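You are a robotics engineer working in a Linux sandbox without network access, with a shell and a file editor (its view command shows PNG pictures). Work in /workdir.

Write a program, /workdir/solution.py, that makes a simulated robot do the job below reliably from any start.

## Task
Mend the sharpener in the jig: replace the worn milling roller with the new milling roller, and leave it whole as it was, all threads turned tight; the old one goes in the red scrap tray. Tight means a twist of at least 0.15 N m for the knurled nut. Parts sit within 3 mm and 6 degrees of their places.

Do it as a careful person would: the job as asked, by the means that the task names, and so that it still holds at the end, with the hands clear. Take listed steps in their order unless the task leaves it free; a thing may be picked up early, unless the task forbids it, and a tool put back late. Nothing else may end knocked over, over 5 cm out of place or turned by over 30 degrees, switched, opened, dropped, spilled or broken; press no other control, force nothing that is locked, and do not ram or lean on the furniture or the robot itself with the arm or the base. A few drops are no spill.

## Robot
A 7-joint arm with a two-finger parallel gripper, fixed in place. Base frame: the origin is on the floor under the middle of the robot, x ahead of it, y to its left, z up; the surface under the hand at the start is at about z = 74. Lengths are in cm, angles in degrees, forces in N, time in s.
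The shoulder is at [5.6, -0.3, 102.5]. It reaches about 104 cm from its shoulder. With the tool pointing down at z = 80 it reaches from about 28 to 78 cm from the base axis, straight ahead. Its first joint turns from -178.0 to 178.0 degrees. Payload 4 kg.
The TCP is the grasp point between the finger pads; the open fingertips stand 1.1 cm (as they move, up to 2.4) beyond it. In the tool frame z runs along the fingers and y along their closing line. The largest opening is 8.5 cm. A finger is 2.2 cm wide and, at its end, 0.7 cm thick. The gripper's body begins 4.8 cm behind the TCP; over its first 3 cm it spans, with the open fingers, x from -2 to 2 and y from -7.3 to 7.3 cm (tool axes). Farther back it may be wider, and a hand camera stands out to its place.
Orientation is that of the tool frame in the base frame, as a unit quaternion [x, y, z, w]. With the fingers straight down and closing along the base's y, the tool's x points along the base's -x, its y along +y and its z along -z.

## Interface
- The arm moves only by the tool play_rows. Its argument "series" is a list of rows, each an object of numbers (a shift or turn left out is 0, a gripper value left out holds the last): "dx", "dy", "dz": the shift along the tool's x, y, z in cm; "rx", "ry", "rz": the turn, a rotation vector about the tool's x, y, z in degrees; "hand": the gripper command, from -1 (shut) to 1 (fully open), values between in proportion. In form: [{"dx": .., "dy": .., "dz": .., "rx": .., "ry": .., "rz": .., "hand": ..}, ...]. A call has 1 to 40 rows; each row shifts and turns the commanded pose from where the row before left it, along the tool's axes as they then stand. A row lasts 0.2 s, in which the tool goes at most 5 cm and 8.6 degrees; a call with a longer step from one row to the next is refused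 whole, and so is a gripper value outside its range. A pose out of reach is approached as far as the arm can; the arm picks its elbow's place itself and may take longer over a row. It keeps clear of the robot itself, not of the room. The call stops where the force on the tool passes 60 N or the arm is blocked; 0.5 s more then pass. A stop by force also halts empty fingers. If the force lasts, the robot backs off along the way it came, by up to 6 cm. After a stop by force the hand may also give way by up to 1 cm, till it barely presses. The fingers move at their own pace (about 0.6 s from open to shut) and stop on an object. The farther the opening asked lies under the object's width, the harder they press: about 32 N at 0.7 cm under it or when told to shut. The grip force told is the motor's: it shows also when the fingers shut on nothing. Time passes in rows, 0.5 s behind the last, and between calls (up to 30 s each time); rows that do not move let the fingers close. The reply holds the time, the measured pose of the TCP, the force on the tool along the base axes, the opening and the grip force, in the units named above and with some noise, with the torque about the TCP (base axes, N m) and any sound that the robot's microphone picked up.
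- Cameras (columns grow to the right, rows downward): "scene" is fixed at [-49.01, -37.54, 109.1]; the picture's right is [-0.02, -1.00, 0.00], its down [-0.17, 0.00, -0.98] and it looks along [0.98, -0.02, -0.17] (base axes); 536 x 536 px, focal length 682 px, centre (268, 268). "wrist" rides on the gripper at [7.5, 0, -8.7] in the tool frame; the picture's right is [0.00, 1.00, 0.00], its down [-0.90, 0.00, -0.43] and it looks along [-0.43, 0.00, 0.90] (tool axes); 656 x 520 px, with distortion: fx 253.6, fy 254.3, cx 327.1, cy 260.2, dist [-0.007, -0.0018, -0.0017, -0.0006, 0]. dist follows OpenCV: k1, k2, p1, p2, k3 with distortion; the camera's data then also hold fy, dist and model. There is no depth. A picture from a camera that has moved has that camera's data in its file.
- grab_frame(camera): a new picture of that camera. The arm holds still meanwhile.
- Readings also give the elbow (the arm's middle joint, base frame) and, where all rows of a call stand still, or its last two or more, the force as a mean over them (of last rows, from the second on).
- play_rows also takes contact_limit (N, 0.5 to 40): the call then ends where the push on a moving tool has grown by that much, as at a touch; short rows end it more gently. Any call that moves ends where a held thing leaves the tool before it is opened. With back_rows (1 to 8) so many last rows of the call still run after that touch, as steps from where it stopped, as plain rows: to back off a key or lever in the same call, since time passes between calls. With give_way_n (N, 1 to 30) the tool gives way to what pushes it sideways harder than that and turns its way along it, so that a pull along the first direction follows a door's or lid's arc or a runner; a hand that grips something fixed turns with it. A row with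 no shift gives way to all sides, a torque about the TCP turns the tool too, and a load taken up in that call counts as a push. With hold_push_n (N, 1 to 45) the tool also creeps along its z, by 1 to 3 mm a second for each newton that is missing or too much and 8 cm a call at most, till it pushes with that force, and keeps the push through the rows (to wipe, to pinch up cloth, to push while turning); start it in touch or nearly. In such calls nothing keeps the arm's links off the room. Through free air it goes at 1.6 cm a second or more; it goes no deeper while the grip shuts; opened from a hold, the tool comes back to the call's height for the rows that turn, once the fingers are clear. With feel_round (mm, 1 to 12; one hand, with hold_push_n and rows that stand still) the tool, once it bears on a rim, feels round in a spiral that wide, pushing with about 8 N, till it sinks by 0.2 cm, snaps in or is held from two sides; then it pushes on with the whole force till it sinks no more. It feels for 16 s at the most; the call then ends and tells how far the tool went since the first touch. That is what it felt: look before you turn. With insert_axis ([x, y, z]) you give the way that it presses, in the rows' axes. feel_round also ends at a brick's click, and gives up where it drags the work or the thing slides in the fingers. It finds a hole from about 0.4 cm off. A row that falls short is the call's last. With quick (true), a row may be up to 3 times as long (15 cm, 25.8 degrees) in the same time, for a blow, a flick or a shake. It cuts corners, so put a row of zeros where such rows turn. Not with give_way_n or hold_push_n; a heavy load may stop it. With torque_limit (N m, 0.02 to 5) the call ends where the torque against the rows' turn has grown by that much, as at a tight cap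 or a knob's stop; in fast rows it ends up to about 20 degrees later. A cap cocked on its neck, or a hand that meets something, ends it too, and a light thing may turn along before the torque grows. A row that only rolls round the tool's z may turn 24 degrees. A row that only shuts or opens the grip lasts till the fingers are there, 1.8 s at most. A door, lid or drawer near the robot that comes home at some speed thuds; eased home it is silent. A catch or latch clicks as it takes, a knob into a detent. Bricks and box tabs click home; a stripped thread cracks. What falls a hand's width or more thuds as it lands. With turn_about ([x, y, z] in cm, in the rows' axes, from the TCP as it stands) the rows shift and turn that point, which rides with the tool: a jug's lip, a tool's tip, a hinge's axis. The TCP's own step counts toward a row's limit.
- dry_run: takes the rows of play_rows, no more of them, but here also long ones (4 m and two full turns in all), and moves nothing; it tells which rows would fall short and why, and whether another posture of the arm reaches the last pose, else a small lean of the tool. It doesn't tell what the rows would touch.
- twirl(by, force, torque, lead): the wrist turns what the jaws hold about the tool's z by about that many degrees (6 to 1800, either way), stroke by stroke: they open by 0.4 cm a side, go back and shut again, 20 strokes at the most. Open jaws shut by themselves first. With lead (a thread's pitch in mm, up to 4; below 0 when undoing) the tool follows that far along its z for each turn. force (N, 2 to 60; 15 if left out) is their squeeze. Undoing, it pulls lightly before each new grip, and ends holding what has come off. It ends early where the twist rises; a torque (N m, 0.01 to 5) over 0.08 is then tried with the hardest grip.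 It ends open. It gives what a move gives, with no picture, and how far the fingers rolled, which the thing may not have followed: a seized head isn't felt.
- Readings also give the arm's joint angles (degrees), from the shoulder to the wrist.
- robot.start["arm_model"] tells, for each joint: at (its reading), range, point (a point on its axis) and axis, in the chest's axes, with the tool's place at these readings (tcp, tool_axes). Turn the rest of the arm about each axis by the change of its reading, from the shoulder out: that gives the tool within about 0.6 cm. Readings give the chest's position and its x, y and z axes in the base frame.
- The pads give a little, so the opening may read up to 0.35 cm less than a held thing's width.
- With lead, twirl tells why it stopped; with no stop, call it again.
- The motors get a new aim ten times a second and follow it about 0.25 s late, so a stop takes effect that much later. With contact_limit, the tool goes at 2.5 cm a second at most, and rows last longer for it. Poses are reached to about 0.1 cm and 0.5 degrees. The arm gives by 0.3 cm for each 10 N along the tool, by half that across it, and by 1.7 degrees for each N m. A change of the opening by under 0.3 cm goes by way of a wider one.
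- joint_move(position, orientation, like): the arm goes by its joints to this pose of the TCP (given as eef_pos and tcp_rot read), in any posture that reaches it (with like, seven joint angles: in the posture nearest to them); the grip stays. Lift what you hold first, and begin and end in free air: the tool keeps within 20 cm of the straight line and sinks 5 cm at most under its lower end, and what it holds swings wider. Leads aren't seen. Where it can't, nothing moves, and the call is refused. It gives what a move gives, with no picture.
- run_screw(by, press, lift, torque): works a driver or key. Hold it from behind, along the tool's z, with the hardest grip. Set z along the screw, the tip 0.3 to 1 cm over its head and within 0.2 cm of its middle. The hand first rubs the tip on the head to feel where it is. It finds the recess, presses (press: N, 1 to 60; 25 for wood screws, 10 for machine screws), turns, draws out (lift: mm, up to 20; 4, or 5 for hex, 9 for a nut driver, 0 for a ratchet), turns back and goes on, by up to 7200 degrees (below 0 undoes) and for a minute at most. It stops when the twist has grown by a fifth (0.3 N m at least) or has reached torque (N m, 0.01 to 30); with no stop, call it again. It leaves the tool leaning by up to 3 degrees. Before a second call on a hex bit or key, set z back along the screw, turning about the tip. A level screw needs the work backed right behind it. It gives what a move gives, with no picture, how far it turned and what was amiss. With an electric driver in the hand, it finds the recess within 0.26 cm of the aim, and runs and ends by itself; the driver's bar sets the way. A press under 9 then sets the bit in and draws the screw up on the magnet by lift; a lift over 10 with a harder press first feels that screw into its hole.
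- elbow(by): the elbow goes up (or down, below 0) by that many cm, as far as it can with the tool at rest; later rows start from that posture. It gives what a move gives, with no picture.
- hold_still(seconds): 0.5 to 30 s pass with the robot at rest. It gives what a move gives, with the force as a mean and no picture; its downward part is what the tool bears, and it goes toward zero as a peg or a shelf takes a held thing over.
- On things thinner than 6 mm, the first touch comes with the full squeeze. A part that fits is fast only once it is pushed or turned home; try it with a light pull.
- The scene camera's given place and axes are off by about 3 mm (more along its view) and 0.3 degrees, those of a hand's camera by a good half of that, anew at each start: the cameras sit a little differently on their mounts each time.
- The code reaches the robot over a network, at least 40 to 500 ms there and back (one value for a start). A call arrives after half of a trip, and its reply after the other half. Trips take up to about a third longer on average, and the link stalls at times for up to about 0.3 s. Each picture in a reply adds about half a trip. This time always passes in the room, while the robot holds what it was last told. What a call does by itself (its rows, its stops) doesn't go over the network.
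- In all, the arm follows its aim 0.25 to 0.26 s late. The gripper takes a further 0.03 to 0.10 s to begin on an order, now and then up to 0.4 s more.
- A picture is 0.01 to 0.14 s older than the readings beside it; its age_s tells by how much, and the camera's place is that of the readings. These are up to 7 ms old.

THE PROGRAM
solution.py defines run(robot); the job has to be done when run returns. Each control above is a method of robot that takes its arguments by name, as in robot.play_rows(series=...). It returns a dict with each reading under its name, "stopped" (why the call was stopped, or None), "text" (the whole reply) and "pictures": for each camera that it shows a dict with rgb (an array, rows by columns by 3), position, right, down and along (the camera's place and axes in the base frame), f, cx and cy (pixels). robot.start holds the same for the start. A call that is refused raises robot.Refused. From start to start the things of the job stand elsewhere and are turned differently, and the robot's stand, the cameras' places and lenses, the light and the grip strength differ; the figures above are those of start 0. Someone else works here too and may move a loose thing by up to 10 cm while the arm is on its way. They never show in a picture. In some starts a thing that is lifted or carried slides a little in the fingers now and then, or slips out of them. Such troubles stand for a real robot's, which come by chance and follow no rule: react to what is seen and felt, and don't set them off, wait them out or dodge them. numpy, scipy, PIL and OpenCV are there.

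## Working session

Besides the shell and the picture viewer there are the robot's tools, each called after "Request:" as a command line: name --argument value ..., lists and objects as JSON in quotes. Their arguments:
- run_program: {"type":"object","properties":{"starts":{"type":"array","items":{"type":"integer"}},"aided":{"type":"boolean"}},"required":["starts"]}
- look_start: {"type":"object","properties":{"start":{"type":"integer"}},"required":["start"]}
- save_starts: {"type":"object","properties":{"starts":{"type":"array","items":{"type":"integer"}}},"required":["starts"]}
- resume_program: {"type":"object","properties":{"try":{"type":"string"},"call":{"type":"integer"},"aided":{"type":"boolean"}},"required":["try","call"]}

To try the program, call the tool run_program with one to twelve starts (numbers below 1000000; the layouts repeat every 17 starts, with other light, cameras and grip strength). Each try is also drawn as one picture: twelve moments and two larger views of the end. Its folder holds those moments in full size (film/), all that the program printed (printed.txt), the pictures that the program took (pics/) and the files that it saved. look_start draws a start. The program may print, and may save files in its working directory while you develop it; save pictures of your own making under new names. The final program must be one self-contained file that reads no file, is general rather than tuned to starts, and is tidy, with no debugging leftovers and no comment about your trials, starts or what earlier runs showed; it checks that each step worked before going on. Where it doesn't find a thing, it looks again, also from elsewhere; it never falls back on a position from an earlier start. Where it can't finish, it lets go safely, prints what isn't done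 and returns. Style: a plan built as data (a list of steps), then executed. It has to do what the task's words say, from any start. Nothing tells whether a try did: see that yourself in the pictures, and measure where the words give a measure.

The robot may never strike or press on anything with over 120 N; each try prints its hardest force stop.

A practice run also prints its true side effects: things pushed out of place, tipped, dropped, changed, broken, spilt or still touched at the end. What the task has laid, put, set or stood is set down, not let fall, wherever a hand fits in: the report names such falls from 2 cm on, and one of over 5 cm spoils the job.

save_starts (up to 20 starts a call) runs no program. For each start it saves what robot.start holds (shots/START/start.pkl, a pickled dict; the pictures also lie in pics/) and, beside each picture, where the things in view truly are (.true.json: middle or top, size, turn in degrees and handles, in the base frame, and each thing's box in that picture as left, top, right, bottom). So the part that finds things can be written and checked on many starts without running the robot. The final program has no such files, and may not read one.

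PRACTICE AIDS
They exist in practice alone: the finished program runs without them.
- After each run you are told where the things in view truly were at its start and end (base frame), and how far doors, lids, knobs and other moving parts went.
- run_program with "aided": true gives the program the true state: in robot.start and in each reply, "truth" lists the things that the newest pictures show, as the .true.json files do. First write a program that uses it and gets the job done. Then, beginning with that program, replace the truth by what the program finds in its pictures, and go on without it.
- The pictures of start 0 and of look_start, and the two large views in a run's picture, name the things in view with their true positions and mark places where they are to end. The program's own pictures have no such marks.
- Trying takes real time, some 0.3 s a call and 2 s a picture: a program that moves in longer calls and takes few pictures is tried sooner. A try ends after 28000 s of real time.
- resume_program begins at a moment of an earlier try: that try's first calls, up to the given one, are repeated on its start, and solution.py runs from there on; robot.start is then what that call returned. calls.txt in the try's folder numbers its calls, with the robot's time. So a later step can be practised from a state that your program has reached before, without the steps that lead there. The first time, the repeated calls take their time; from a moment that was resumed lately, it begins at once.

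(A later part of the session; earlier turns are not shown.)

```bash
cd /workdir; cat src/30_vision.py src/40_arm.py
```

```text
# ---------------------------------------------------------------------------------------------
# Seeing
# ---------------------------------------------------------------------------------------------

FAINTEST_EDGE = 0.015
DIRECTIONS = 8
MOUNT_SPREAD, FIXED = (0.2, 0.2, 0.3, 0.25, 0.25, 0.25), (1e-4,) * 6
REACHES = (6, 4, 2.5, 1.5)     # pixels within which edges are sought, round by round

# Placed shapes that move as one, the frame that they move in, and how far they may be off in it.
Group = namedtuple("Group", "members frame spread")


def camera_pose(picture):
    left, _, right = np.linalg.svd(np.array([picture["right"], picture["down"], picture["along"]]).T)
    pose = shift(*picture["position"])
    pose[:3, :3] = left @ right
    return pose


def sample(image, pixels):
    pixels = pixels.astype(np.float32)
    return cv2.remap(image, pixels[..., 0], pixels[..., 1], cv2.INTER_LINEAR, borderMode=cv2.BORDER_REPLICATE)


def edge_strength(dx, dy, nx, ny):
    """How much more the colour changes across a line with this normal than along it."""
    return np.sqrt(np.mean((dx * nx + dy * ny) ** 2, -1)) - np.sqrt(np.mean((dx * ny - dy * nx) ** 2, -1))


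class View:
    """A picture of the wrist camera, with the places of camera and fingers."""

    def __init__(self, picture, mount, correction, opening):
        self.picture = picture
        self.tool = camera_pose(picture) @ inverse(mount)
        self.camera = camera_pose(picture) @ correction
        self.fingers = fingers(opening)
        self.colour = cv2.GaussianBlur(picture["rgb"].astype(np.float32), (0, 0), 0.7)
        level = cv2.GaussianBlur(self.colour.mean(2), (0, 0), 3)[..., None] + 30
        self.dx = cv2.Sobel(self.colour, -1, 1, 0, scale=1 / 8) / level
        self.dy = cv2.Sobel(self.colour, -1, 0, 1, scale=1 / 8) / level
        self.size = np.array(self.colour.shape[1::-1])
        self.areas = None

    def project(self, points):
        local = apply(inverse(self.camera), points)
        depth = np.maximum(local[..., 2], 0.5)
        x, y = np.clip(local[..., 0] / depth, -3, 3), np.clip(local[..., 1] / depth, -3, 3)
        lens, square = self.picture, x * x + y * y
        k1, k2, p1, p2, _ = lens.get("dist", np.zeros(5))
        gain = 1 + square * (k1 + k2 * square) + 2 * p1 * y + 2 * p2 * x
        return np.stack([lens["f"] * (x * gain + p2 * square) + lens["cx"],
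                         lens.get("fy", lens["f"]) * (y * gain + p1 * square) + lens["cy"]], -1)

    def scale_at(self, point):
        """Pixels for each cm."""
        return self.picture["f"] / np.linalg.norm(point - self.camera[:3, 3])

    def shows(self, points, others):
        """Which points lie in the picture, hidden neither by the fingers nor by the others."""
        pixels = self.project(points)
        shown = np.all((pixels > 4) & (pixels < self.size - 5), axis=1)
        for shape, pose in [(self.fingers, self.tool), *others]:
            back = inverse(pose)
            shown[shown] = ~shape.hides(apply(back, points[shown]), apply(back, self.camera[:3, 3]))
        return shown

    def edges(self, shape, pose, others=None):
        """Points on a placed shape's edges and their normals in the picture; with others, those that show."""
        points, tangents = shape.edges(apply(inverse(pose), self.camera[:3, 3]))
        points, tangents = apply(pose, points), tangents @ pose[:3, :3].T
        along = self.project(points + 0.05 * tangents) - self.project(points)
        shown = np.linalg.norm(along, axis=1) > 0.04
        if others is not None:
            shown &= self.shows(points, others)
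        return points[shown], unit(along[shown, ::-1] * [1, -1])

    def match(self, points, normals, reach):
        """How many pixels along its normal the picture's edge lies from each point; nan for none."""
        if not len(points):
            return np.zeros(0)
        steps = np.arange(-reach - 0.5, reach + 0.6, 0.5)
        pixels = self.project(points)[:, None] + steps[:, None] * normals[:, None]
        nx, ny = normals.T[:, :, None, None]
        dx, dy = sample(self.dx, pixels), sample(self.dy, pixels)
        slope = np.sqrt(np.mean((dx * nx + dy * ny) ** 2, -1))
        before, here, after = slope[:, :-2], slope[:, 1:-1], slope[:, 2:]
        strength = edge_strength(dx, dy, nx, ny)[:, 1:-1]
        peaks = (here >= before) & (here > after) & (strength > FAINTEST_EDGE)
        merit = peaks * np.sqrt(np.abs(strength)) / (1 + (steps[1:-1] / reach) ** 2)
        best = np.arange(len(points)), merit.argmax(1)
        bend = np.minimum(before[best] - 2 * here[best] + after[best], -1e-9)
        offsets = steps[1:-1][best[1]] + 0.25 * (before[best] - after[best]) / bend
        return np.where(peaks[best], offsets, np.nan)

    def edge_maps(self, others, slack):
        """For each direction, how near each pixel is to an edge that the others don't account for."""
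        unknown = np.ones(self.size[::-1], np.uint8)
        for prism, (points, _) in zip(self.fingers.prisms, self.fingers.outlines):
            corners = np.vstack([np.c_[points, np.full(len(points), z)] for z in (prism.z0, prism.z1)])
            cv2.fillConvexPoly(unknown, cv2.convexHull(self.project(apply(self.tool, corners)).astype(np.int32)), 0)
        for index, other in enumerate(others):
            points, normals = self.edges(*other, without(others, index))
            for pixel, along in zip(self.project(points), 2.5 * normals[:, ::-1] * [1, -1]):
                cv2.line(unknown, np.rint(pixel - along).astype(int), np.rint(pixel + along).astype(int), 0, 2)
        unknown[[0, -1]] = unknown[:, [0, -1]] = 0
        disc = cv2.getStructuringElement(cv2.MORPH_ELLIPSE, (2 * slack + 1,) * 2)
        maps = []
        for angle in np.arange(DIRECTIONS) * np.pi / DIRECTIONS:
            strength = edge_strength(self.dx, self.dy, np.float32(np.cos(angle)), np.float32(np.sin(angle)))
            strength = np.clip(strength / FAINTEST_EDGE - 0.6, 0, None)
            maps.append(cv2.dilate(unknown * strength / (1 + strength), disc))
        return maps - 0.7 * np.mean(maps, 0)

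    def plain_areas(self, points):
        """For each point, the number of the edgeless area of the picture in which it lies; 0 on an edge."""
        if self.areas is None:
            self.areas = ndimage.label(np.hypot(self.dx, self.dy).max(2) < 3 * FAINTEST_EDGE)[0]
        columns, rows = np.clip(np.rint(self.project(points)), 0, self.size - 1).astype(int).T
        return self.areas[rows, columns]

    def grain(self):
        """The picture's slopes with all but the fine detail taken out."""
        slopes = np.dstack([self.dx.mean(2), self.dy.mean(2)])
        return slopes - cv2.GaussianBlur(slopes, (0, 0), 1.5)

    def levers(self, frame, points, normals):
        """Pixels that the points move along their normals for each of a frame's six small motions."""
        here = self.project(points)
        pull = np.stack([np.sum((self.project(points + 0.01 * axis) - here) * normals, 1) / 0.01
                         for axis in frame[:3, :3].T], 1)
        return np.c_[pull, np.radians(np.cross(apply(inverse(frame), points), pull))]


def without(items, index):
    return items[:index] + items[index + 1:]


def best_first(rated):
    return sorted(rated, key=lambda pair: -pair[0])


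def fit(views, groups, others, reaches=REACHES, mount_spread=FIXED):
    """Move groups, and the camera on its mount, till the edges lie on those of the pictures.

    Returns each group's motion and the camera's; the views keep the latter.
    """
    spread = np.concatenate([group.spread for group in groups] + [mount_spread])
    state = np.zeros(len(spread))
    cameras = [view.camera for view in views]
    motions = [np.eye(4)] * len(groups)
    owners = [k for k, group in enumerate(groups) for _ in group.members]
    for reach in reaches:
        members = [(shape, motion @ pose) for group, motion in zip(groups, motions) for shape, pose in group.members]
        levers, offsets = [], []
        for view, (index, k) in product(views, enumerate(owners)):
            points, normals = view.edges(*members[index], without(members, index) + others)
            found = view.match(points, normals, reach)
            points, normals = points[np.isfinite(found)], normals[np.isfinite(found)]
            lever = np.zeros((len(points), len(state)))
            lever[:, 6 * k:6 * k + 6] = view.levers(groups[k].frame @ shift(*state[6 * k:6 * k + 3]), points, normals)
            lever[:, -6:] = -view.levers(view.camera, points, normals)
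            levers.append(lever)
            offsets.append(found[np.isfinite(found)])
        levers, offsets = np.vstack(levers), np.concatenate(offsets)
        step = np.zeros(len(state))
        for width in np.geomspace(reach, max(reach / 4, 0.4), 8):
            weighted = levers.T / (1 + ((offsets - levers @ step) / width) ** 2)
            step = np.linalg.solve(weighted @ levers + np.diag(spread ** -2.0), weighted @ offsets - state / spread ** 2)
        state += step
        motions = [group.frame @ nudge(state[6 * k:]) @ inverse(group.frame) for k, group in enumerate(groups)]
        for view, camera in zip(views, cameras):
            view.camera = camera @ nudge(state[-6:])
    return motions, nudge(state[-6:])


def fitted(views, shape, pose, frame, spread, others, reaches=REACHES):
    """The pose of a single shape, fitted to the pictures."""
    return fit(views, [Group([(shape, pose)], frame, spread)], others, reaches)[0][0] @ pose


def support(views, shape, pose, others):
    """The share of a placed shape's visible edges that the pictures bear out."""
    found = np.concatenate([view.match(*view.edges(shape, pose, others), 1.5) for view in views])
    found = np.nan_to_num(found, nan=9.0)
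    return np.sum(1 / (1 + found ** 4)) / max(len(found), 20 * len(views))


def tone(views, shape, pose, others):
    """The colour at a placed shape: red over blue, green over blue, and its lightness beside the table's."""
    colours = []
    for view in views:
        points = apply(pose, shape.core)
        points = points[view.shows(points, others)]
        if len(points):
            colours.append(sample(view.colour, view.project(points)[None])[0] / np.percentile(view.colour, 80))
    if not colours:
        return np.full(3, np.nan)
    red, green, blue = np.vstack(colours).T
    return np.median([*([red, green] - blue) / (red + blue + 0.05), green], axis=1)


def lying_roller(views, pose):
    """A lying roller's pose put right: its flutes tell it from its shadow, and its rims tell its ends apart."""
    def flutes(at):
        points = apply(at, ROLLER.core[::3])
        return sum(np.sqrt(np.linalg.norm(sample(grain, view.project(points)[None]), axis=2)).mean() for view, grain in grains)

    def rims(at):
        total = 0
        for view, grain in grains:
            arc = np.radians(heading(apply(inverse(at), view.camera[:3, 3])) + around(50, 5))
            points = apply(at, [np.c_[0.62 * np.cos(arc), 0.62 * np.sin(arc), np.full(len(arc), z)] for z in ROLLER_RIMS])
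            pixels = view.project(points)
            along = unit(view.project(points + 0.05 * at[:3, 2]) - pixels)
            total += np.sqrt(np.abs(np.sum(sample(grain, pixels) * along, 2)).mean(1)).sum()
        return total

    grains, middle = [(view, view.grain()) for view in views], shift(*ROLLER.middle)
    for step in (0.6, 0.25, 0.1):
        frame = shift(*apply(pose, ROLLER.middle))
        pose = max((pivoted(pose, frame, (x, y, 0, 0, 0, 10 * yaw)) for x, y, yaw in grid(*[around(2 * step, step)] * 3)), key=flutes)
    return max((pose @ middle @ shift(z=slide) @ turn(y=flip) @ inverse(middle)
                for slide, flip in product(around(0.5, 0.05), (0, 180))), key=rims)


def scan(views, shape, turns, centres, shifts, others):
    """For each orientation and each centre, where a shape best rests near it; the likeliest poses first."""
    maps = [view.edge_maps(others, max(1, round(0.25 * view.scale_at(np.mean(centres, 0))))) for view in views]
    rated = []
    for orientation, centre in product(list(turns), centres):
        pose, scores = resting(shape, orientation, centre), 0
        for view, edge_map in zip(views, maps):
            points, normals = view.edges(shape, pose)
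            some = slice(None, None, 1 + len(points) // 80)
            columns, rows = np.clip(np.rint(view.project(points[some] + shifts[:, None])), 0, view.size - 1).astype(int).T
            directions = np.rint(np.arctan2(normals[some, 1], normals[some, 0]) / np.pi * DIRECTIONS).astype(int)
            scores = scores + edge_map[directions[:, None] % DIRECTIONS, rows, columns].mean(0)
        rated.append((scores.max(), shift(*shifts[scores.argmax()]) @ pose))
    return [pose for _, pose in best_first(rated)]


def red_spot(picture, height):
    """Where the largest red patch of a picture lies at a height, or None."""
    red, green, blue = cv2.GaussianBlur(picture["rgb"], (0, 0), 1).astype(float).transpose(2, 0, 1)
    labels, count = ndimage.label(red > 2.4 * np.maximum(green, blue) + 15)
    if count == 0:
        return None
    row, column = np.argwhere(labels == 1 + np.bincount(labels.ravel())[1:].argmax()).mean(0)
    camera = camera_pose(picture)
    ray = camera[:3, :3] @ [column - picture["cx"], row - picture["cy"], picture["f"]]
    return camera[:3, 3] + ray * (height - camera[2, 3]) / ray[2] if ray[2] < 0 else None


# ---------------------------------------------------------------------------------------------
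# The arm
# ---------------------------------------------------------------------------------------------

DOWN = turn(x=180)
ROW_KEYS = ("dx", "dy", "dz", "rx", "ry", "rz")
ROW_TURN, ROW_ROLL, CALL_ROWS = 8.0, 24.0, 40
FAST, STEADY, CAREFUL, SLOW = 4.0, 1.0, 0.4, 0.12     # cm for each row
TOUCH, BUMP = 3.0, 7.0                                # N
YIELD = 0.05                                          # cm for each N
MOST_TWIST = 160
SQUEEZE = 1.0


def split(tool):
    """A tool's orientation as a lean from straight down (a rotation vector) and a yaw."""
    lean = unit(np.cross(-UP, tool[:3, 2])) * (180 - tilt_of(tool))
    return lean, yaw_of(turn(*-lean) @ tool)


def rows_along(poses):
    steps = [inverse(here) @ there for here, there in zip(poses, poses[1:])]
    return [dict(zip(ROW_KEYS, map(float, [*step[:3, 3], *rotation_of(step)]))) for step in steps]


class Arm:
    """The robot's arm, moved by poses. Its aim is the commanded pose, from which rows go on."""

    def __init__(self, robot):
        self.robot, self.reading = robot, robot.start
        self.aim = self.pose
        self.load = None
        self.mount = inverse(self.pose) @ camera_pose(robot.start["pictures"]["wrist"])
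        self.correction = np.eye(4)
        joints = robot.start["arm_model"]["point"] @ np.array(robot.start["chest axes"]) + robot.start["chest position"]
        self.base, self.shoulder, elbow, wrist = joints[[0, 1, 3, 5]]
        self.hand_length = np.linalg.norm(wrist - self.pose[:3, 3])
        self.upper_arm, self.forearm = np.linalg.norm(elbow - self.shoulder), np.linalg.norm(wrist - elbow)

    @property
    def pose(self):
        pose = shift(*self.reading["eef_pos"])
        pose[:3, :3] = Rotation.from_quat(self.reading["tcp_rot"]).as_matrix()
        return pose

    @property
    def opening(self):
        return self.reading["width"]

    @property
    def side(self):
        """To which side the tool is twisted: 1 or -1."""
        return np.copysign(1, self.twist(self.aim))

    def wrist(self, tool):
        return tool[:3, 3] - self.hand_length * tool[:3, 2]

    def bearing(self, point):
        return heading(point - self.base)

    def twist(self, tool):
        """How far the camera's side of the tool is turned from facing outward."""
        return wrap(split(tool)[1] - self.bearing(self.wrist(tool)))

    def reaches(self, tool):
        """Whether the arm gets to a pose with its elbow up and its wrist bent down, well within its limits."""
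        out = self.wrist(tool) - self.shoulder
        far = np.linalg.norm(out)
        if not 0.44 < far / (self.upper_arm + self.forearm) < 0.985:
            return False
        dip = np.arccos((self.forearm ** 2 + far ** 2 - self.upper_arm ** 2) / (2 * self.forearm * far)) - np.arcsin(out[2] / far)
        hand = (turn(y=-np.degrees(dip)) @ turn(z=-heading(out)) @ tool)[:3, :3]
        roll = np.degrees(np.arctan2(hand[0, 1], hand[0, 0]))
        return hand[2, 2] < -0.15 and hand[0, 2] > -0.3 and max(abs(roll), abs(self.twist(tool))) < MOST_TWIST

    def can_pass(self, *goals):
        """Whether the joints allow the way through these poses, as a dry run tells."""
        poses = [self.aim]
        for goal in goals:
            poses += self.path(poses[-1], goal, FAST)[::-3][::-1]
        return "would fall short" not in self.robot.dry_run(series=rows_along(poses)[:CALL_ROWS])

    def strain(self, tool):
        """A cost that prefers the tool upright, with wrist and camera on the robot's side."""
        outward = unit((tool[:3, 3] - self.base) * [1, 1, 0])
        return ((180 - tilt_of(tool)) ** 2 / 30 + 60 * max(0, -tool[:3, 2] @ outward)
                + abs(abs(self.twist(tool)) - 135) / 30)

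    def path(self, start, goal, step):
        """Poses along the straight way to a goal, turning the way round that the wrist allows."""
        (lean, yaw), (final_lean, final_yaw) = split(start), split(goal)
        swing = wrap(final_yaw - yaw)
        if abs(swing) > 10:
            swing = self.twist(goal) - self.twist(start)
            swing += wrap(self.bearing(self.wrist(goal)) - self.bearing(self.wrist(start)))
        way = goal[:3, 3] - start[:3, 3]
        turning = abs(swing) + np.linalg.norm(final_lean - lean)
        count = 1 + int(max(np.linalg.norm(way) / step, turning / ROW_TURN))
        return [placed(turn(*lean + share * (final_lean - lean)) @ turn(z=yaw + share * swing) @ DOWN,
                       start[:3, 3] + share * way) for share in np.linspace(0, 1, count + 1)]

    def play(self, rows, **limits):
        """Play rows; tells whether one of the limits ended them."""
        for first in range(0, len(rows), CALL_ROWS):
            self.reading = self.robot.play_rows(series=rows[first:first + CALL_ROWS], **limits)
            if self.reading["stopped"]:
                self.aim = self.pose
                break
        stopped = self.reading["stopped"] or ""
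        if self.load and ("left the tool" in stopped or self.opening < self.load - 0.65 * SQUEEZE):
            self.load = None
            raise Trouble("the part slipped out of the fingers")
        if stopped and not limits:
            raise Trouble(f"the arm was stopped: {stopped}")
        return bool(stopped)

    def follow(self, poses, **limits):
        self.aim = poses[-1]
        stopped = self.play(rows_along(poses), **limits)
        if not within(self.pose, self.aim, 1.2, 6):
            self.aim = self.pose
            raise Trouble("the arm fell short of its way")
        return stopped

    def move(self, goal, step=FAST):
        self.follow(self.path(self.aim, goal, step))

    def feel(self, goal, step, force):
        """Go toward a pose till the push on the tool grows by a force; tells whether it did."""
        poses = self.path(self.aim, goal, step)
        touched = self.follow(poses, contact_limit=force)
        if touched:
            way = unit(goal[:3, 3] - poses[0][:3, 3])
            nearest = min(poses, key=lambda pose: np.linalg.norm(pose[:3, 3] - self.pose[:3, 3]))
            self.aim = shift(*way * (way @ (self.pose - nearest)[:3, 3])) @ nearest
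        return touched

    def pause(self, then=()):
        """Go on through some poses and stand still; gives the mean force on the tool."""
        poses = [self.aim, *then]
        self.follow(poses + poses[-1:] * 3)
        return np.array(self.reading["mean force"])

    def settle(self, goal, tolerance=0.06):
        """Get to a pose in free air, taking up what the arm falls short of its aim."""
        for _ in range(4):
            if within(self.pose, goal, tolerance, 6 * tolerance):
                return
            lag = inverse(self.aim) @ self.pose
            self.aim = self.aim @ nudge(0.6 * np.r_[lag[:3, 3], rotation_of(lag)])
            self.move(goal, CAREFUL)

    def push(self, goal, step, force):
        """Go to a pose, on through brief knocks, unless a lasting force stands against it; tells whether one does."""
        free, way, reached = self.pause(), unit((goal - self.aim)[:3, 3]), -np.inf
        while way @ (goal - self.aim)[:3, 3] > 0 and self.feel(goal, step, force):
            felt = self.pause([shift(*force * YIELD * way) @ self.aim]) - free
            before, reached = reached, way @ self.pose[:3, 3]
            if -felt @ way > 0.6 * force or np.linalg.norm(felt) > force + BUMP or reached < before + 0.03:
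                return True
        return (free - self.pause()) @ way > 0.6 * force

    def wiggle(self, point, size=0.16):
        """Rub what the tool holds round and twist it to and fro about the plumb line through a point."""
        phase = np.linspace(0, 8 * np.pi, 37)
        steps = np.c_[np.cos(phase), np.sin(phase), np.zeros((len(phase), 3)), 8 * np.sin(1.6 * phase)]
        steps *= size * np.sqrt(np.abs(np.sin(phase / 8)))[:, None]
        self.pause([pivoted(raised(self.aim, -0.1), shift(*point), step) for step in steps])

    def roll(self, angle, lead=0.0, step=ROW_ROLL, **limits):
        """Turn the upright tool anticlockwise as seen from above, rising by the lead for each turn."""
        angles = np.linspace(0, angle, 2 + int(abs(angle) / step - 1e-6))
        return self.follow([self.aim @ shift(z=-lead * at / 360) @ turn(z=-at) for at in angles], **limits)

    def open(self, opening):
        self.load = None
        self.play([{"hand": float(np.clip(2 * opening / FULL_OPENING - 1, -1, 1))}])

    def close_on(self, width):
        self.open(width - SQUEEZE)
        if abs(self.opening - width + 0.1) > 0.45:
            raise Trouble("the fingers didn't close on the part")

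    def look(self):
        picture = self.robot.grab_frame(camera="wrist")["pictures"]["wrist"]
        return View(picture, self.mount, self.correction, self.opening)
```

```bash
cd /workdir; cat src/50_bench.py
```

```text
# ---------------------------------------------------------------------------------------------
# The bench: where things are
# ---------------------------------------------------------------------------------------------

NOMINAL_TABLE = 74.0
TRAVEL_HEIGHT, OVERVIEW_HEIGHT = 20.0, 32.0
CARRY_HEIGHT, CLEARANCE = 3.2, 1.2
CELL, CELLS = 0.4, 300
DEEPEST_VANTAGE, DEEPEST_PART = 8.0, 13.0     # behind the jig's middle
SURE, TRUST, GUESSES = 0.72, 0.15, 20
RESTING, OVERLAP = 0.7, 0.45
FREE_SPREAD = (0.4, 0.4, 0.4, 8, 8, 8)
LEVEL_SPREAD = (0.3, 0.3, 1e-3, 1e-3, 1e-3, 3)
JITTER = grid((-0.15, 0.15), (-0.15, 0.15), [0], [0], [0], (-2, 0, 2))


class Bench:
    """The things on the table, and the ways of finding them."""

    def __init__(self, robot):
        self.arm = Arm(robot)
        self.table = NOMINAL_TABLE
        self.jig, self.body = Thing("jig", JIG_KIND), Thing("body", BODY_KIND, np.eye(4))
        self.tray, self.holder = Thing("scrap tray", TRAY_KIND), Thing("roller holder", HOLDER_KIND)
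        self.things = {thing.name: thing for thing in (
            self.jig, self.body, self.tray, self.holder,
            Thing("first nut", NUT_KIND, NUT_HOMES[0], (26, -8)), Thing("second nut", NUT_KIND, NUT_HOMES[1], (26, -2)),
            Thing("top", TOP_KIND, TOP_HOME, (16, -10)), Thing("ring gear", RING_KIND, RING_HOME, (16, 0)),
            Thing("worn roller", WORN_KIND), Thing("new roller", NEW_KIND))}
        self.held = self.hold = self.overview = self.views = None

    def others(self, *things):
        """The placed shapes of all known things but these."""
        if self.held:
            self.held.pose = self.arm.pose @ self.hold
        return [(thing.shape, thing.pose) for thing in self.things.values()
                if thing.pose is not None and thing not in things]

    def mount(self, part):
        part.pose, part.mounted = self.body.pose @ part.home, True

    def above(self, tool):
        """The tool raised into the free air over all things."""
        return raised(tool, max(self.table + TRAVEL_HEIGHT - tool[2, 3], 0))

    def travel(self, goal):
        """Bring the empty hand to a pose by way of the free air, and feel the way down."""
        for tool in (self.arm.aim, goal):
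            above = self.above(tool)
            if not np.allclose(above, self.arm.aim, atol=0.02):
                self.arm.move(above)
        if above[2, 3] > goal[2, 3] + 0.05 and self.arm.feel(goal, CAREFUL, BUMP):
            raise Trouble("something is in the way")

    def lifts(self, tools):
        """How far each tool pose must be raised for the hand and its load to pass over all things."""
        def cells(points):
            return tuple(np.clip((points - self.jig.middle)[:, :2] / CELL + CELLS / 2, 0, CELLS - 1).astype(int).T)

        relief = np.full((CELLS, CELLS), self.table + CARRY_HEIGHT)
        points = np.vstack([apply(pose, shape.skin) for shape, pose in self.others(self.held)])
        np.maximum.at(relief, cells(points), points[:, 2] + CLEARANCE)
        relief = ndimage.maximum_filter(relief, 1 + 2 * round(CLEARANCE / CELL))
        skin = np.vstack([WRIST.skin, fingers(self.arm.opening).skin, apply(self.hold, self.held.shape.skin)])
        return np.array([np.max(relief[cells(points)] - points[:, 2]) for points in (apply(tool, skin) for tool in tools)])

    def carry(self, goal):
        """Bring the held part to a pose, slowly and no higher than it must go, so that a slip does little harm."""
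        arm = self.arm
        tools = arm.path(arm.aim, goal, STEADY)
        heights = np.array([tool[2, 3] for tool in tools]) + self.lifts(tools)
        heights[[0, -1]] = np.maximum(heights[[0, -1]], [arm.aim[2, 3], goal[2, 3]])
        heights = ndimage.maximum_filter1d(heights, 3)
        heights = np.minimum(np.maximum.accumulate(heights), np.maximum.accumulate(heights[::-1])[::-1])
        poses = [arm.aim]
        for tool in [raised(tool, height - tool[2, 3]) for tool, height in zip(tools, heights)] + [goal]:
            poses += arm.path(poses[-1], tool, 2 * STEADY)[1:]
        if arm.follow(poses, contact_limit=BUMP):
            raise Trouble(f"something is in the way of the {self.held.name}")

    def vantage(self, point, twist, height, back=3.0):
        """The upright tool at a height over the table with a point in view, drawn in to where it is safe."""
        home = placed(np.eye(4), self.arm.base) @ turn(z=self.arm.bearing(point)) @ shift(x=50)
        for share in np.linspace(0, 1, 21):
            spot = np.r_[(point + share * (home[:3, 3] - point))[:2], self.table + height]
            if self.jig.pose is not None:
                spot = spot - self.jig.pose[:3, 1] * max(apply(inverse(self.jig.pose), spot)[1] - DEEPEST_VANTAGE, 0)
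            tool = shift(*spot) @ turn(z=self.arm.bearing(spot) + twist) @ DOWN @ shift(x=-back)
            if self.arm.reaches(tool):
                return tool
        raise Trouble("there is no place to look from")

    def look_from(self, tool):
        self.travel(tool)
        return self.arm.look()

    def look_at(self, point):
        """Two views of a point, from either side."""
        twists = (70 * self.arm.side, -70 * self.arm.side)
        self.views = [self.look_from(self.vantage(point, twist, TRAVEL_HEIGHT)) for twist in twists]
        return self.views

    def look_over(self, point):
        """A wide view round a point."""
        return self.look_from(self.vantage(point, 145 * self.arm.side, OVERVIEW_HEIGHT, back=0))

    def examine(self, views, mount_spread=FIXED):
        """Fit the jig, and the body with all that is mounted on it, to the views."""
        teams = [[self.jig], [thing for thing in self.things.values() if thing.mounted]]
        groups = [Group([(thing.shape, thing.pose) for thing in team], team[0].pose, LEVEL_SPREAD) for team in teams]
        motions, correction = fit(views, groups, self.others(*teams[0], *teams[1]), mount_spread=mount_spread)
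        for team, motion in zip(teams, motions):
            for thing in team:
                thing.pose = motion @ thing.pose
        self.arm.correction = self.arm.correction @ correction
        if apart(self.jig.pose, self.body.pose) > 0.5:
            raise Trouble("the sharpener doesn't sit in its jig")

    def floors(self, pose):
        """The heights of the level surfaces on which a thing at this pose may stand, and how far off it may seem."""
        for base, reach, height in ((self.holder, 2.5, HOLDER_SEAT), (self.tray, 5.0, TRAY_FLOOR), (self.body, 2.0, CARRIER)):
            if base.pose is not None and apart(base.pose, pose) < reach:
                yield base.pose[2, 3] + height, RESTING / 2
        yield self.table, RESTING

    def refine(self, thing, views, pose, others):
        """A thing's pose as fitted to the views; if it about rests on a level surface, then exactly so."""
        def fit_about_middle(start, spread, reaches):
            return fitted(views, shape, start, shift(*apply(start, shape.middle)), spread, others, reaches)

        shape, reaches = thing.shape, REACHES
        if shape is ROLLER and tilt_of(pose) > 45:
            pose, reaches = lying_roller(views, pose), REACHES[-1:] * 2
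        pose = fit_about_middle(pose, FREE_SPREAD if thing.kind.grip and len(views) > 1 else LEVEL_SPREAD, reaches)
        tip, middle = min(np.array(thing.kind.rests) - tilt_of(pose), key=abs), apply(pose, shape.middle)
        for floor, leeway in self.floors(pose):
            rest = resting(shape, turn(*tip * unit(np.cross(UP, pose[:3, 2]))) @ pose, np.r_[middle[:2], floor])
            if np.radians(abs(tip)) * shape.radius < 0.3 and np.linalg.norm(apply(rest, shape.middle) - middle) < leeway:
                return fit_about_middle(rest, LEVEL_SPREAD, reaches[-2:])
        sunk = self.table - bottom(shape, pose)
        return fit_about_middle(raised(pose, sunk), LEVEL_SPREAD, reaches[-2:]) if sunk > 0 else pose

    def credible(self, thing, views, pose, others):
        """Whether a thing at this pose has its colour, rests on something, and is neither its twin nor inside another."""
        colour = tone(views, thing.shape, pose, others)
        middle, core = apply(pose, thing.shape.middle), apply(pose, thing.shape.core)
        solids = [(shape, at) for shape, at in others if thing.kind.grip or shape in (JIG, BODY)]
        depth = -np.min([shape.distance(apply(inverse(at), core)) for shape, at in solids], 0, initial=0)
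        return (all(low < value < high for value, (low, high) in zip(colour, thing.kind.colour))
                and all(np.linalg.norm(middle - apply(at, shape.middle)) > 1 for shape, at in others if shape is thing.shape)
                and np.mean(depth > 0.1) < 0.2 and np.max(depth) < OVERLAP
                and (bottom(thing.shape, pose) < self.table + RESTING or gap_between(thing.shape, pose, others) < RESTING))

    def rate(self, thing, views, guesses):
        """Refine guesses at a thing's pose; gives (support, pose) for the credible ones, the best first."""
        others = self.others(thing)
        poses = [self.refine(thing, views, guess, others) for guess in guesses]
        return best_first((support(views, thing.shape, pose, others), pose) for pose in poses
                          if self.credible(thing, views, pose, others))

    def recognise(self, thing, point, guesses=(), sure=SURE):
        """Look for a thing near a point, at any height and tilt if need be; gives (support, pose) of the best find."""
        views, others, flat = self.look_at(point), self.others(thing), np.r_[point[:2], self.table]
        expected = (self.rate(thing, views, guesses) + [(0, None)])[0]
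        if expected[0] > sure:
            return expected
        guesses = scan(views, thing.shape, orientations(thing.kind, thing.kind.rests), [flat],
                       grid(around(5, 0.33), around(5, 0.33), [0]), others)[:GUESSES]
        if not thing.kind.grip:
            guesses[3:] = [guesses[0] @ nudge(step) for step in JITTER]
        heights = [apply(pose, shape.skin)[:, 2].max() for shape, pose in others
                   if shape.distance(apply(inverse(pose), [flat + UP * z for z in range(16)])).min() < 1 + thing.shape.radius]
        if thing.kind.grip and heights:
            guesses += scan(views, thing.shape, orientations(thing.kind, range(0, 31 if thing.kind.period else 61, 15)),
                            [flat + UP * z for z in np.arange(1.6, max(heights) - self.table + 2, 3.6)],
                            grid(around(2.4, 0.4), around(2.4, 0.4), around(1.2, 0.6)), others)[:GUESSES // 2]
        for score, pose in self.rate(thing, views, guesses):
            if expected[0] < thing.kind.proof or min(abs(np.array(thing.kind.rests) - tilt_of(expected[1]))) > 5:
                margin = 0
            else:
                margin = TRUST if thing.shape is ROLLER or apart(pose, expected[1]) > 2.5 else TRUST / 3
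            if score > expected[0] + margin:
                return score, pose
        return expected

    def leads(self, thing, point):
        """Points where a thing may be, with guesses at its pose, as wide views from all round a point suggest."""
        outward, tried, loose = turn(z=self.arm.bearing(point)), [], bool(thing.kind.grip)
        for offset in ((0, 0, 0), (-14, 0, 0), (0, 20, 0), (0, -20, 0), (-14, 35, 0)):
            view, most = self.look_over(point + apply(outward, offset)), len(tried) + 2 + loose
            tiles = np.r_[view.tool[:2, 3], self.table] + grid(around(30, 12), around(30, 12), [0])
            guesses = scan([view], thing.shape, orientations(thing.kind, thing.kind.rests), tiles,
                           grid(around(6, 0.5), around(6, 0.5), [0]), self.others(thing))
            if loose:
                guesses = [guess for guess in guesses if (inverse(self.jig.pose) @ guess)[1, 3] < DEEPEST_PART]
            likely = [pose for score, pose in self.rate(thing, [view], guesses[:3 * GUESSES if loose else 10])
                      if score > 0.8 * thing.kind.proof]
            for guess in likely + guesses[:3 * loose]:
                middle = apply(guess, thing.shape.middle)
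                if len(tried) < most and all(np.linalg.norm(middle - at) > 2 for at in tried):
                    tried.append(middle)
                    yield middle, [guess]
            if loose and not any(offset):
                yield from ((base.middle, []) for base in (self.body, self.holder, self.tray))

    def search(self, thing, point, best=(0, None)):
        """Follow leads till a thing shows clearly; failing that, take the best find."""
        for lead in self.leads(thing, point):
            best = best_first([best, self.recognise(thing, *lead)])[0]
            if best[0] > thing.kind.proof + TRUST:
                break
        if best[0] < thing.kind.proof:
            raise Trouble(f"the {thing.name} is nowhere to be seen")
        thing.seen_at(best[1])

    def locate(self, thing, sure=SURE):
        """Look where a thing is now; unless it shows surely where it was, look round, and again at any new place."""
        for base in (self.holder, self.tray):
            if thing.kind.grip and apart(base.pose, thing.pose) < 3:
                before = base.pose
                self.locate(base)
                thing.pose = base.pose @ inverse(before) @ thing.pose
        if thing.mounted:
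            return self.examine(self.look_at(self.body.middle))
        for _ in range(3):
            score, pose = self.recognise(thing, thing.middle, [thing.pose], sure)
            if score >= thing.kind.proof and np.linalg.norm(apply(pose, thing.shape.middle) - thing.middle) < 2.5:
                return thing.seen_at(pose)
            if score > thing.kind.proof + TRUST:
                thing.seen_at(pose)
            else:
                self.search(thing, thing.middle, (score, pose))
        raise Trouble(f"the views of the {thing.name} don't agree")
```

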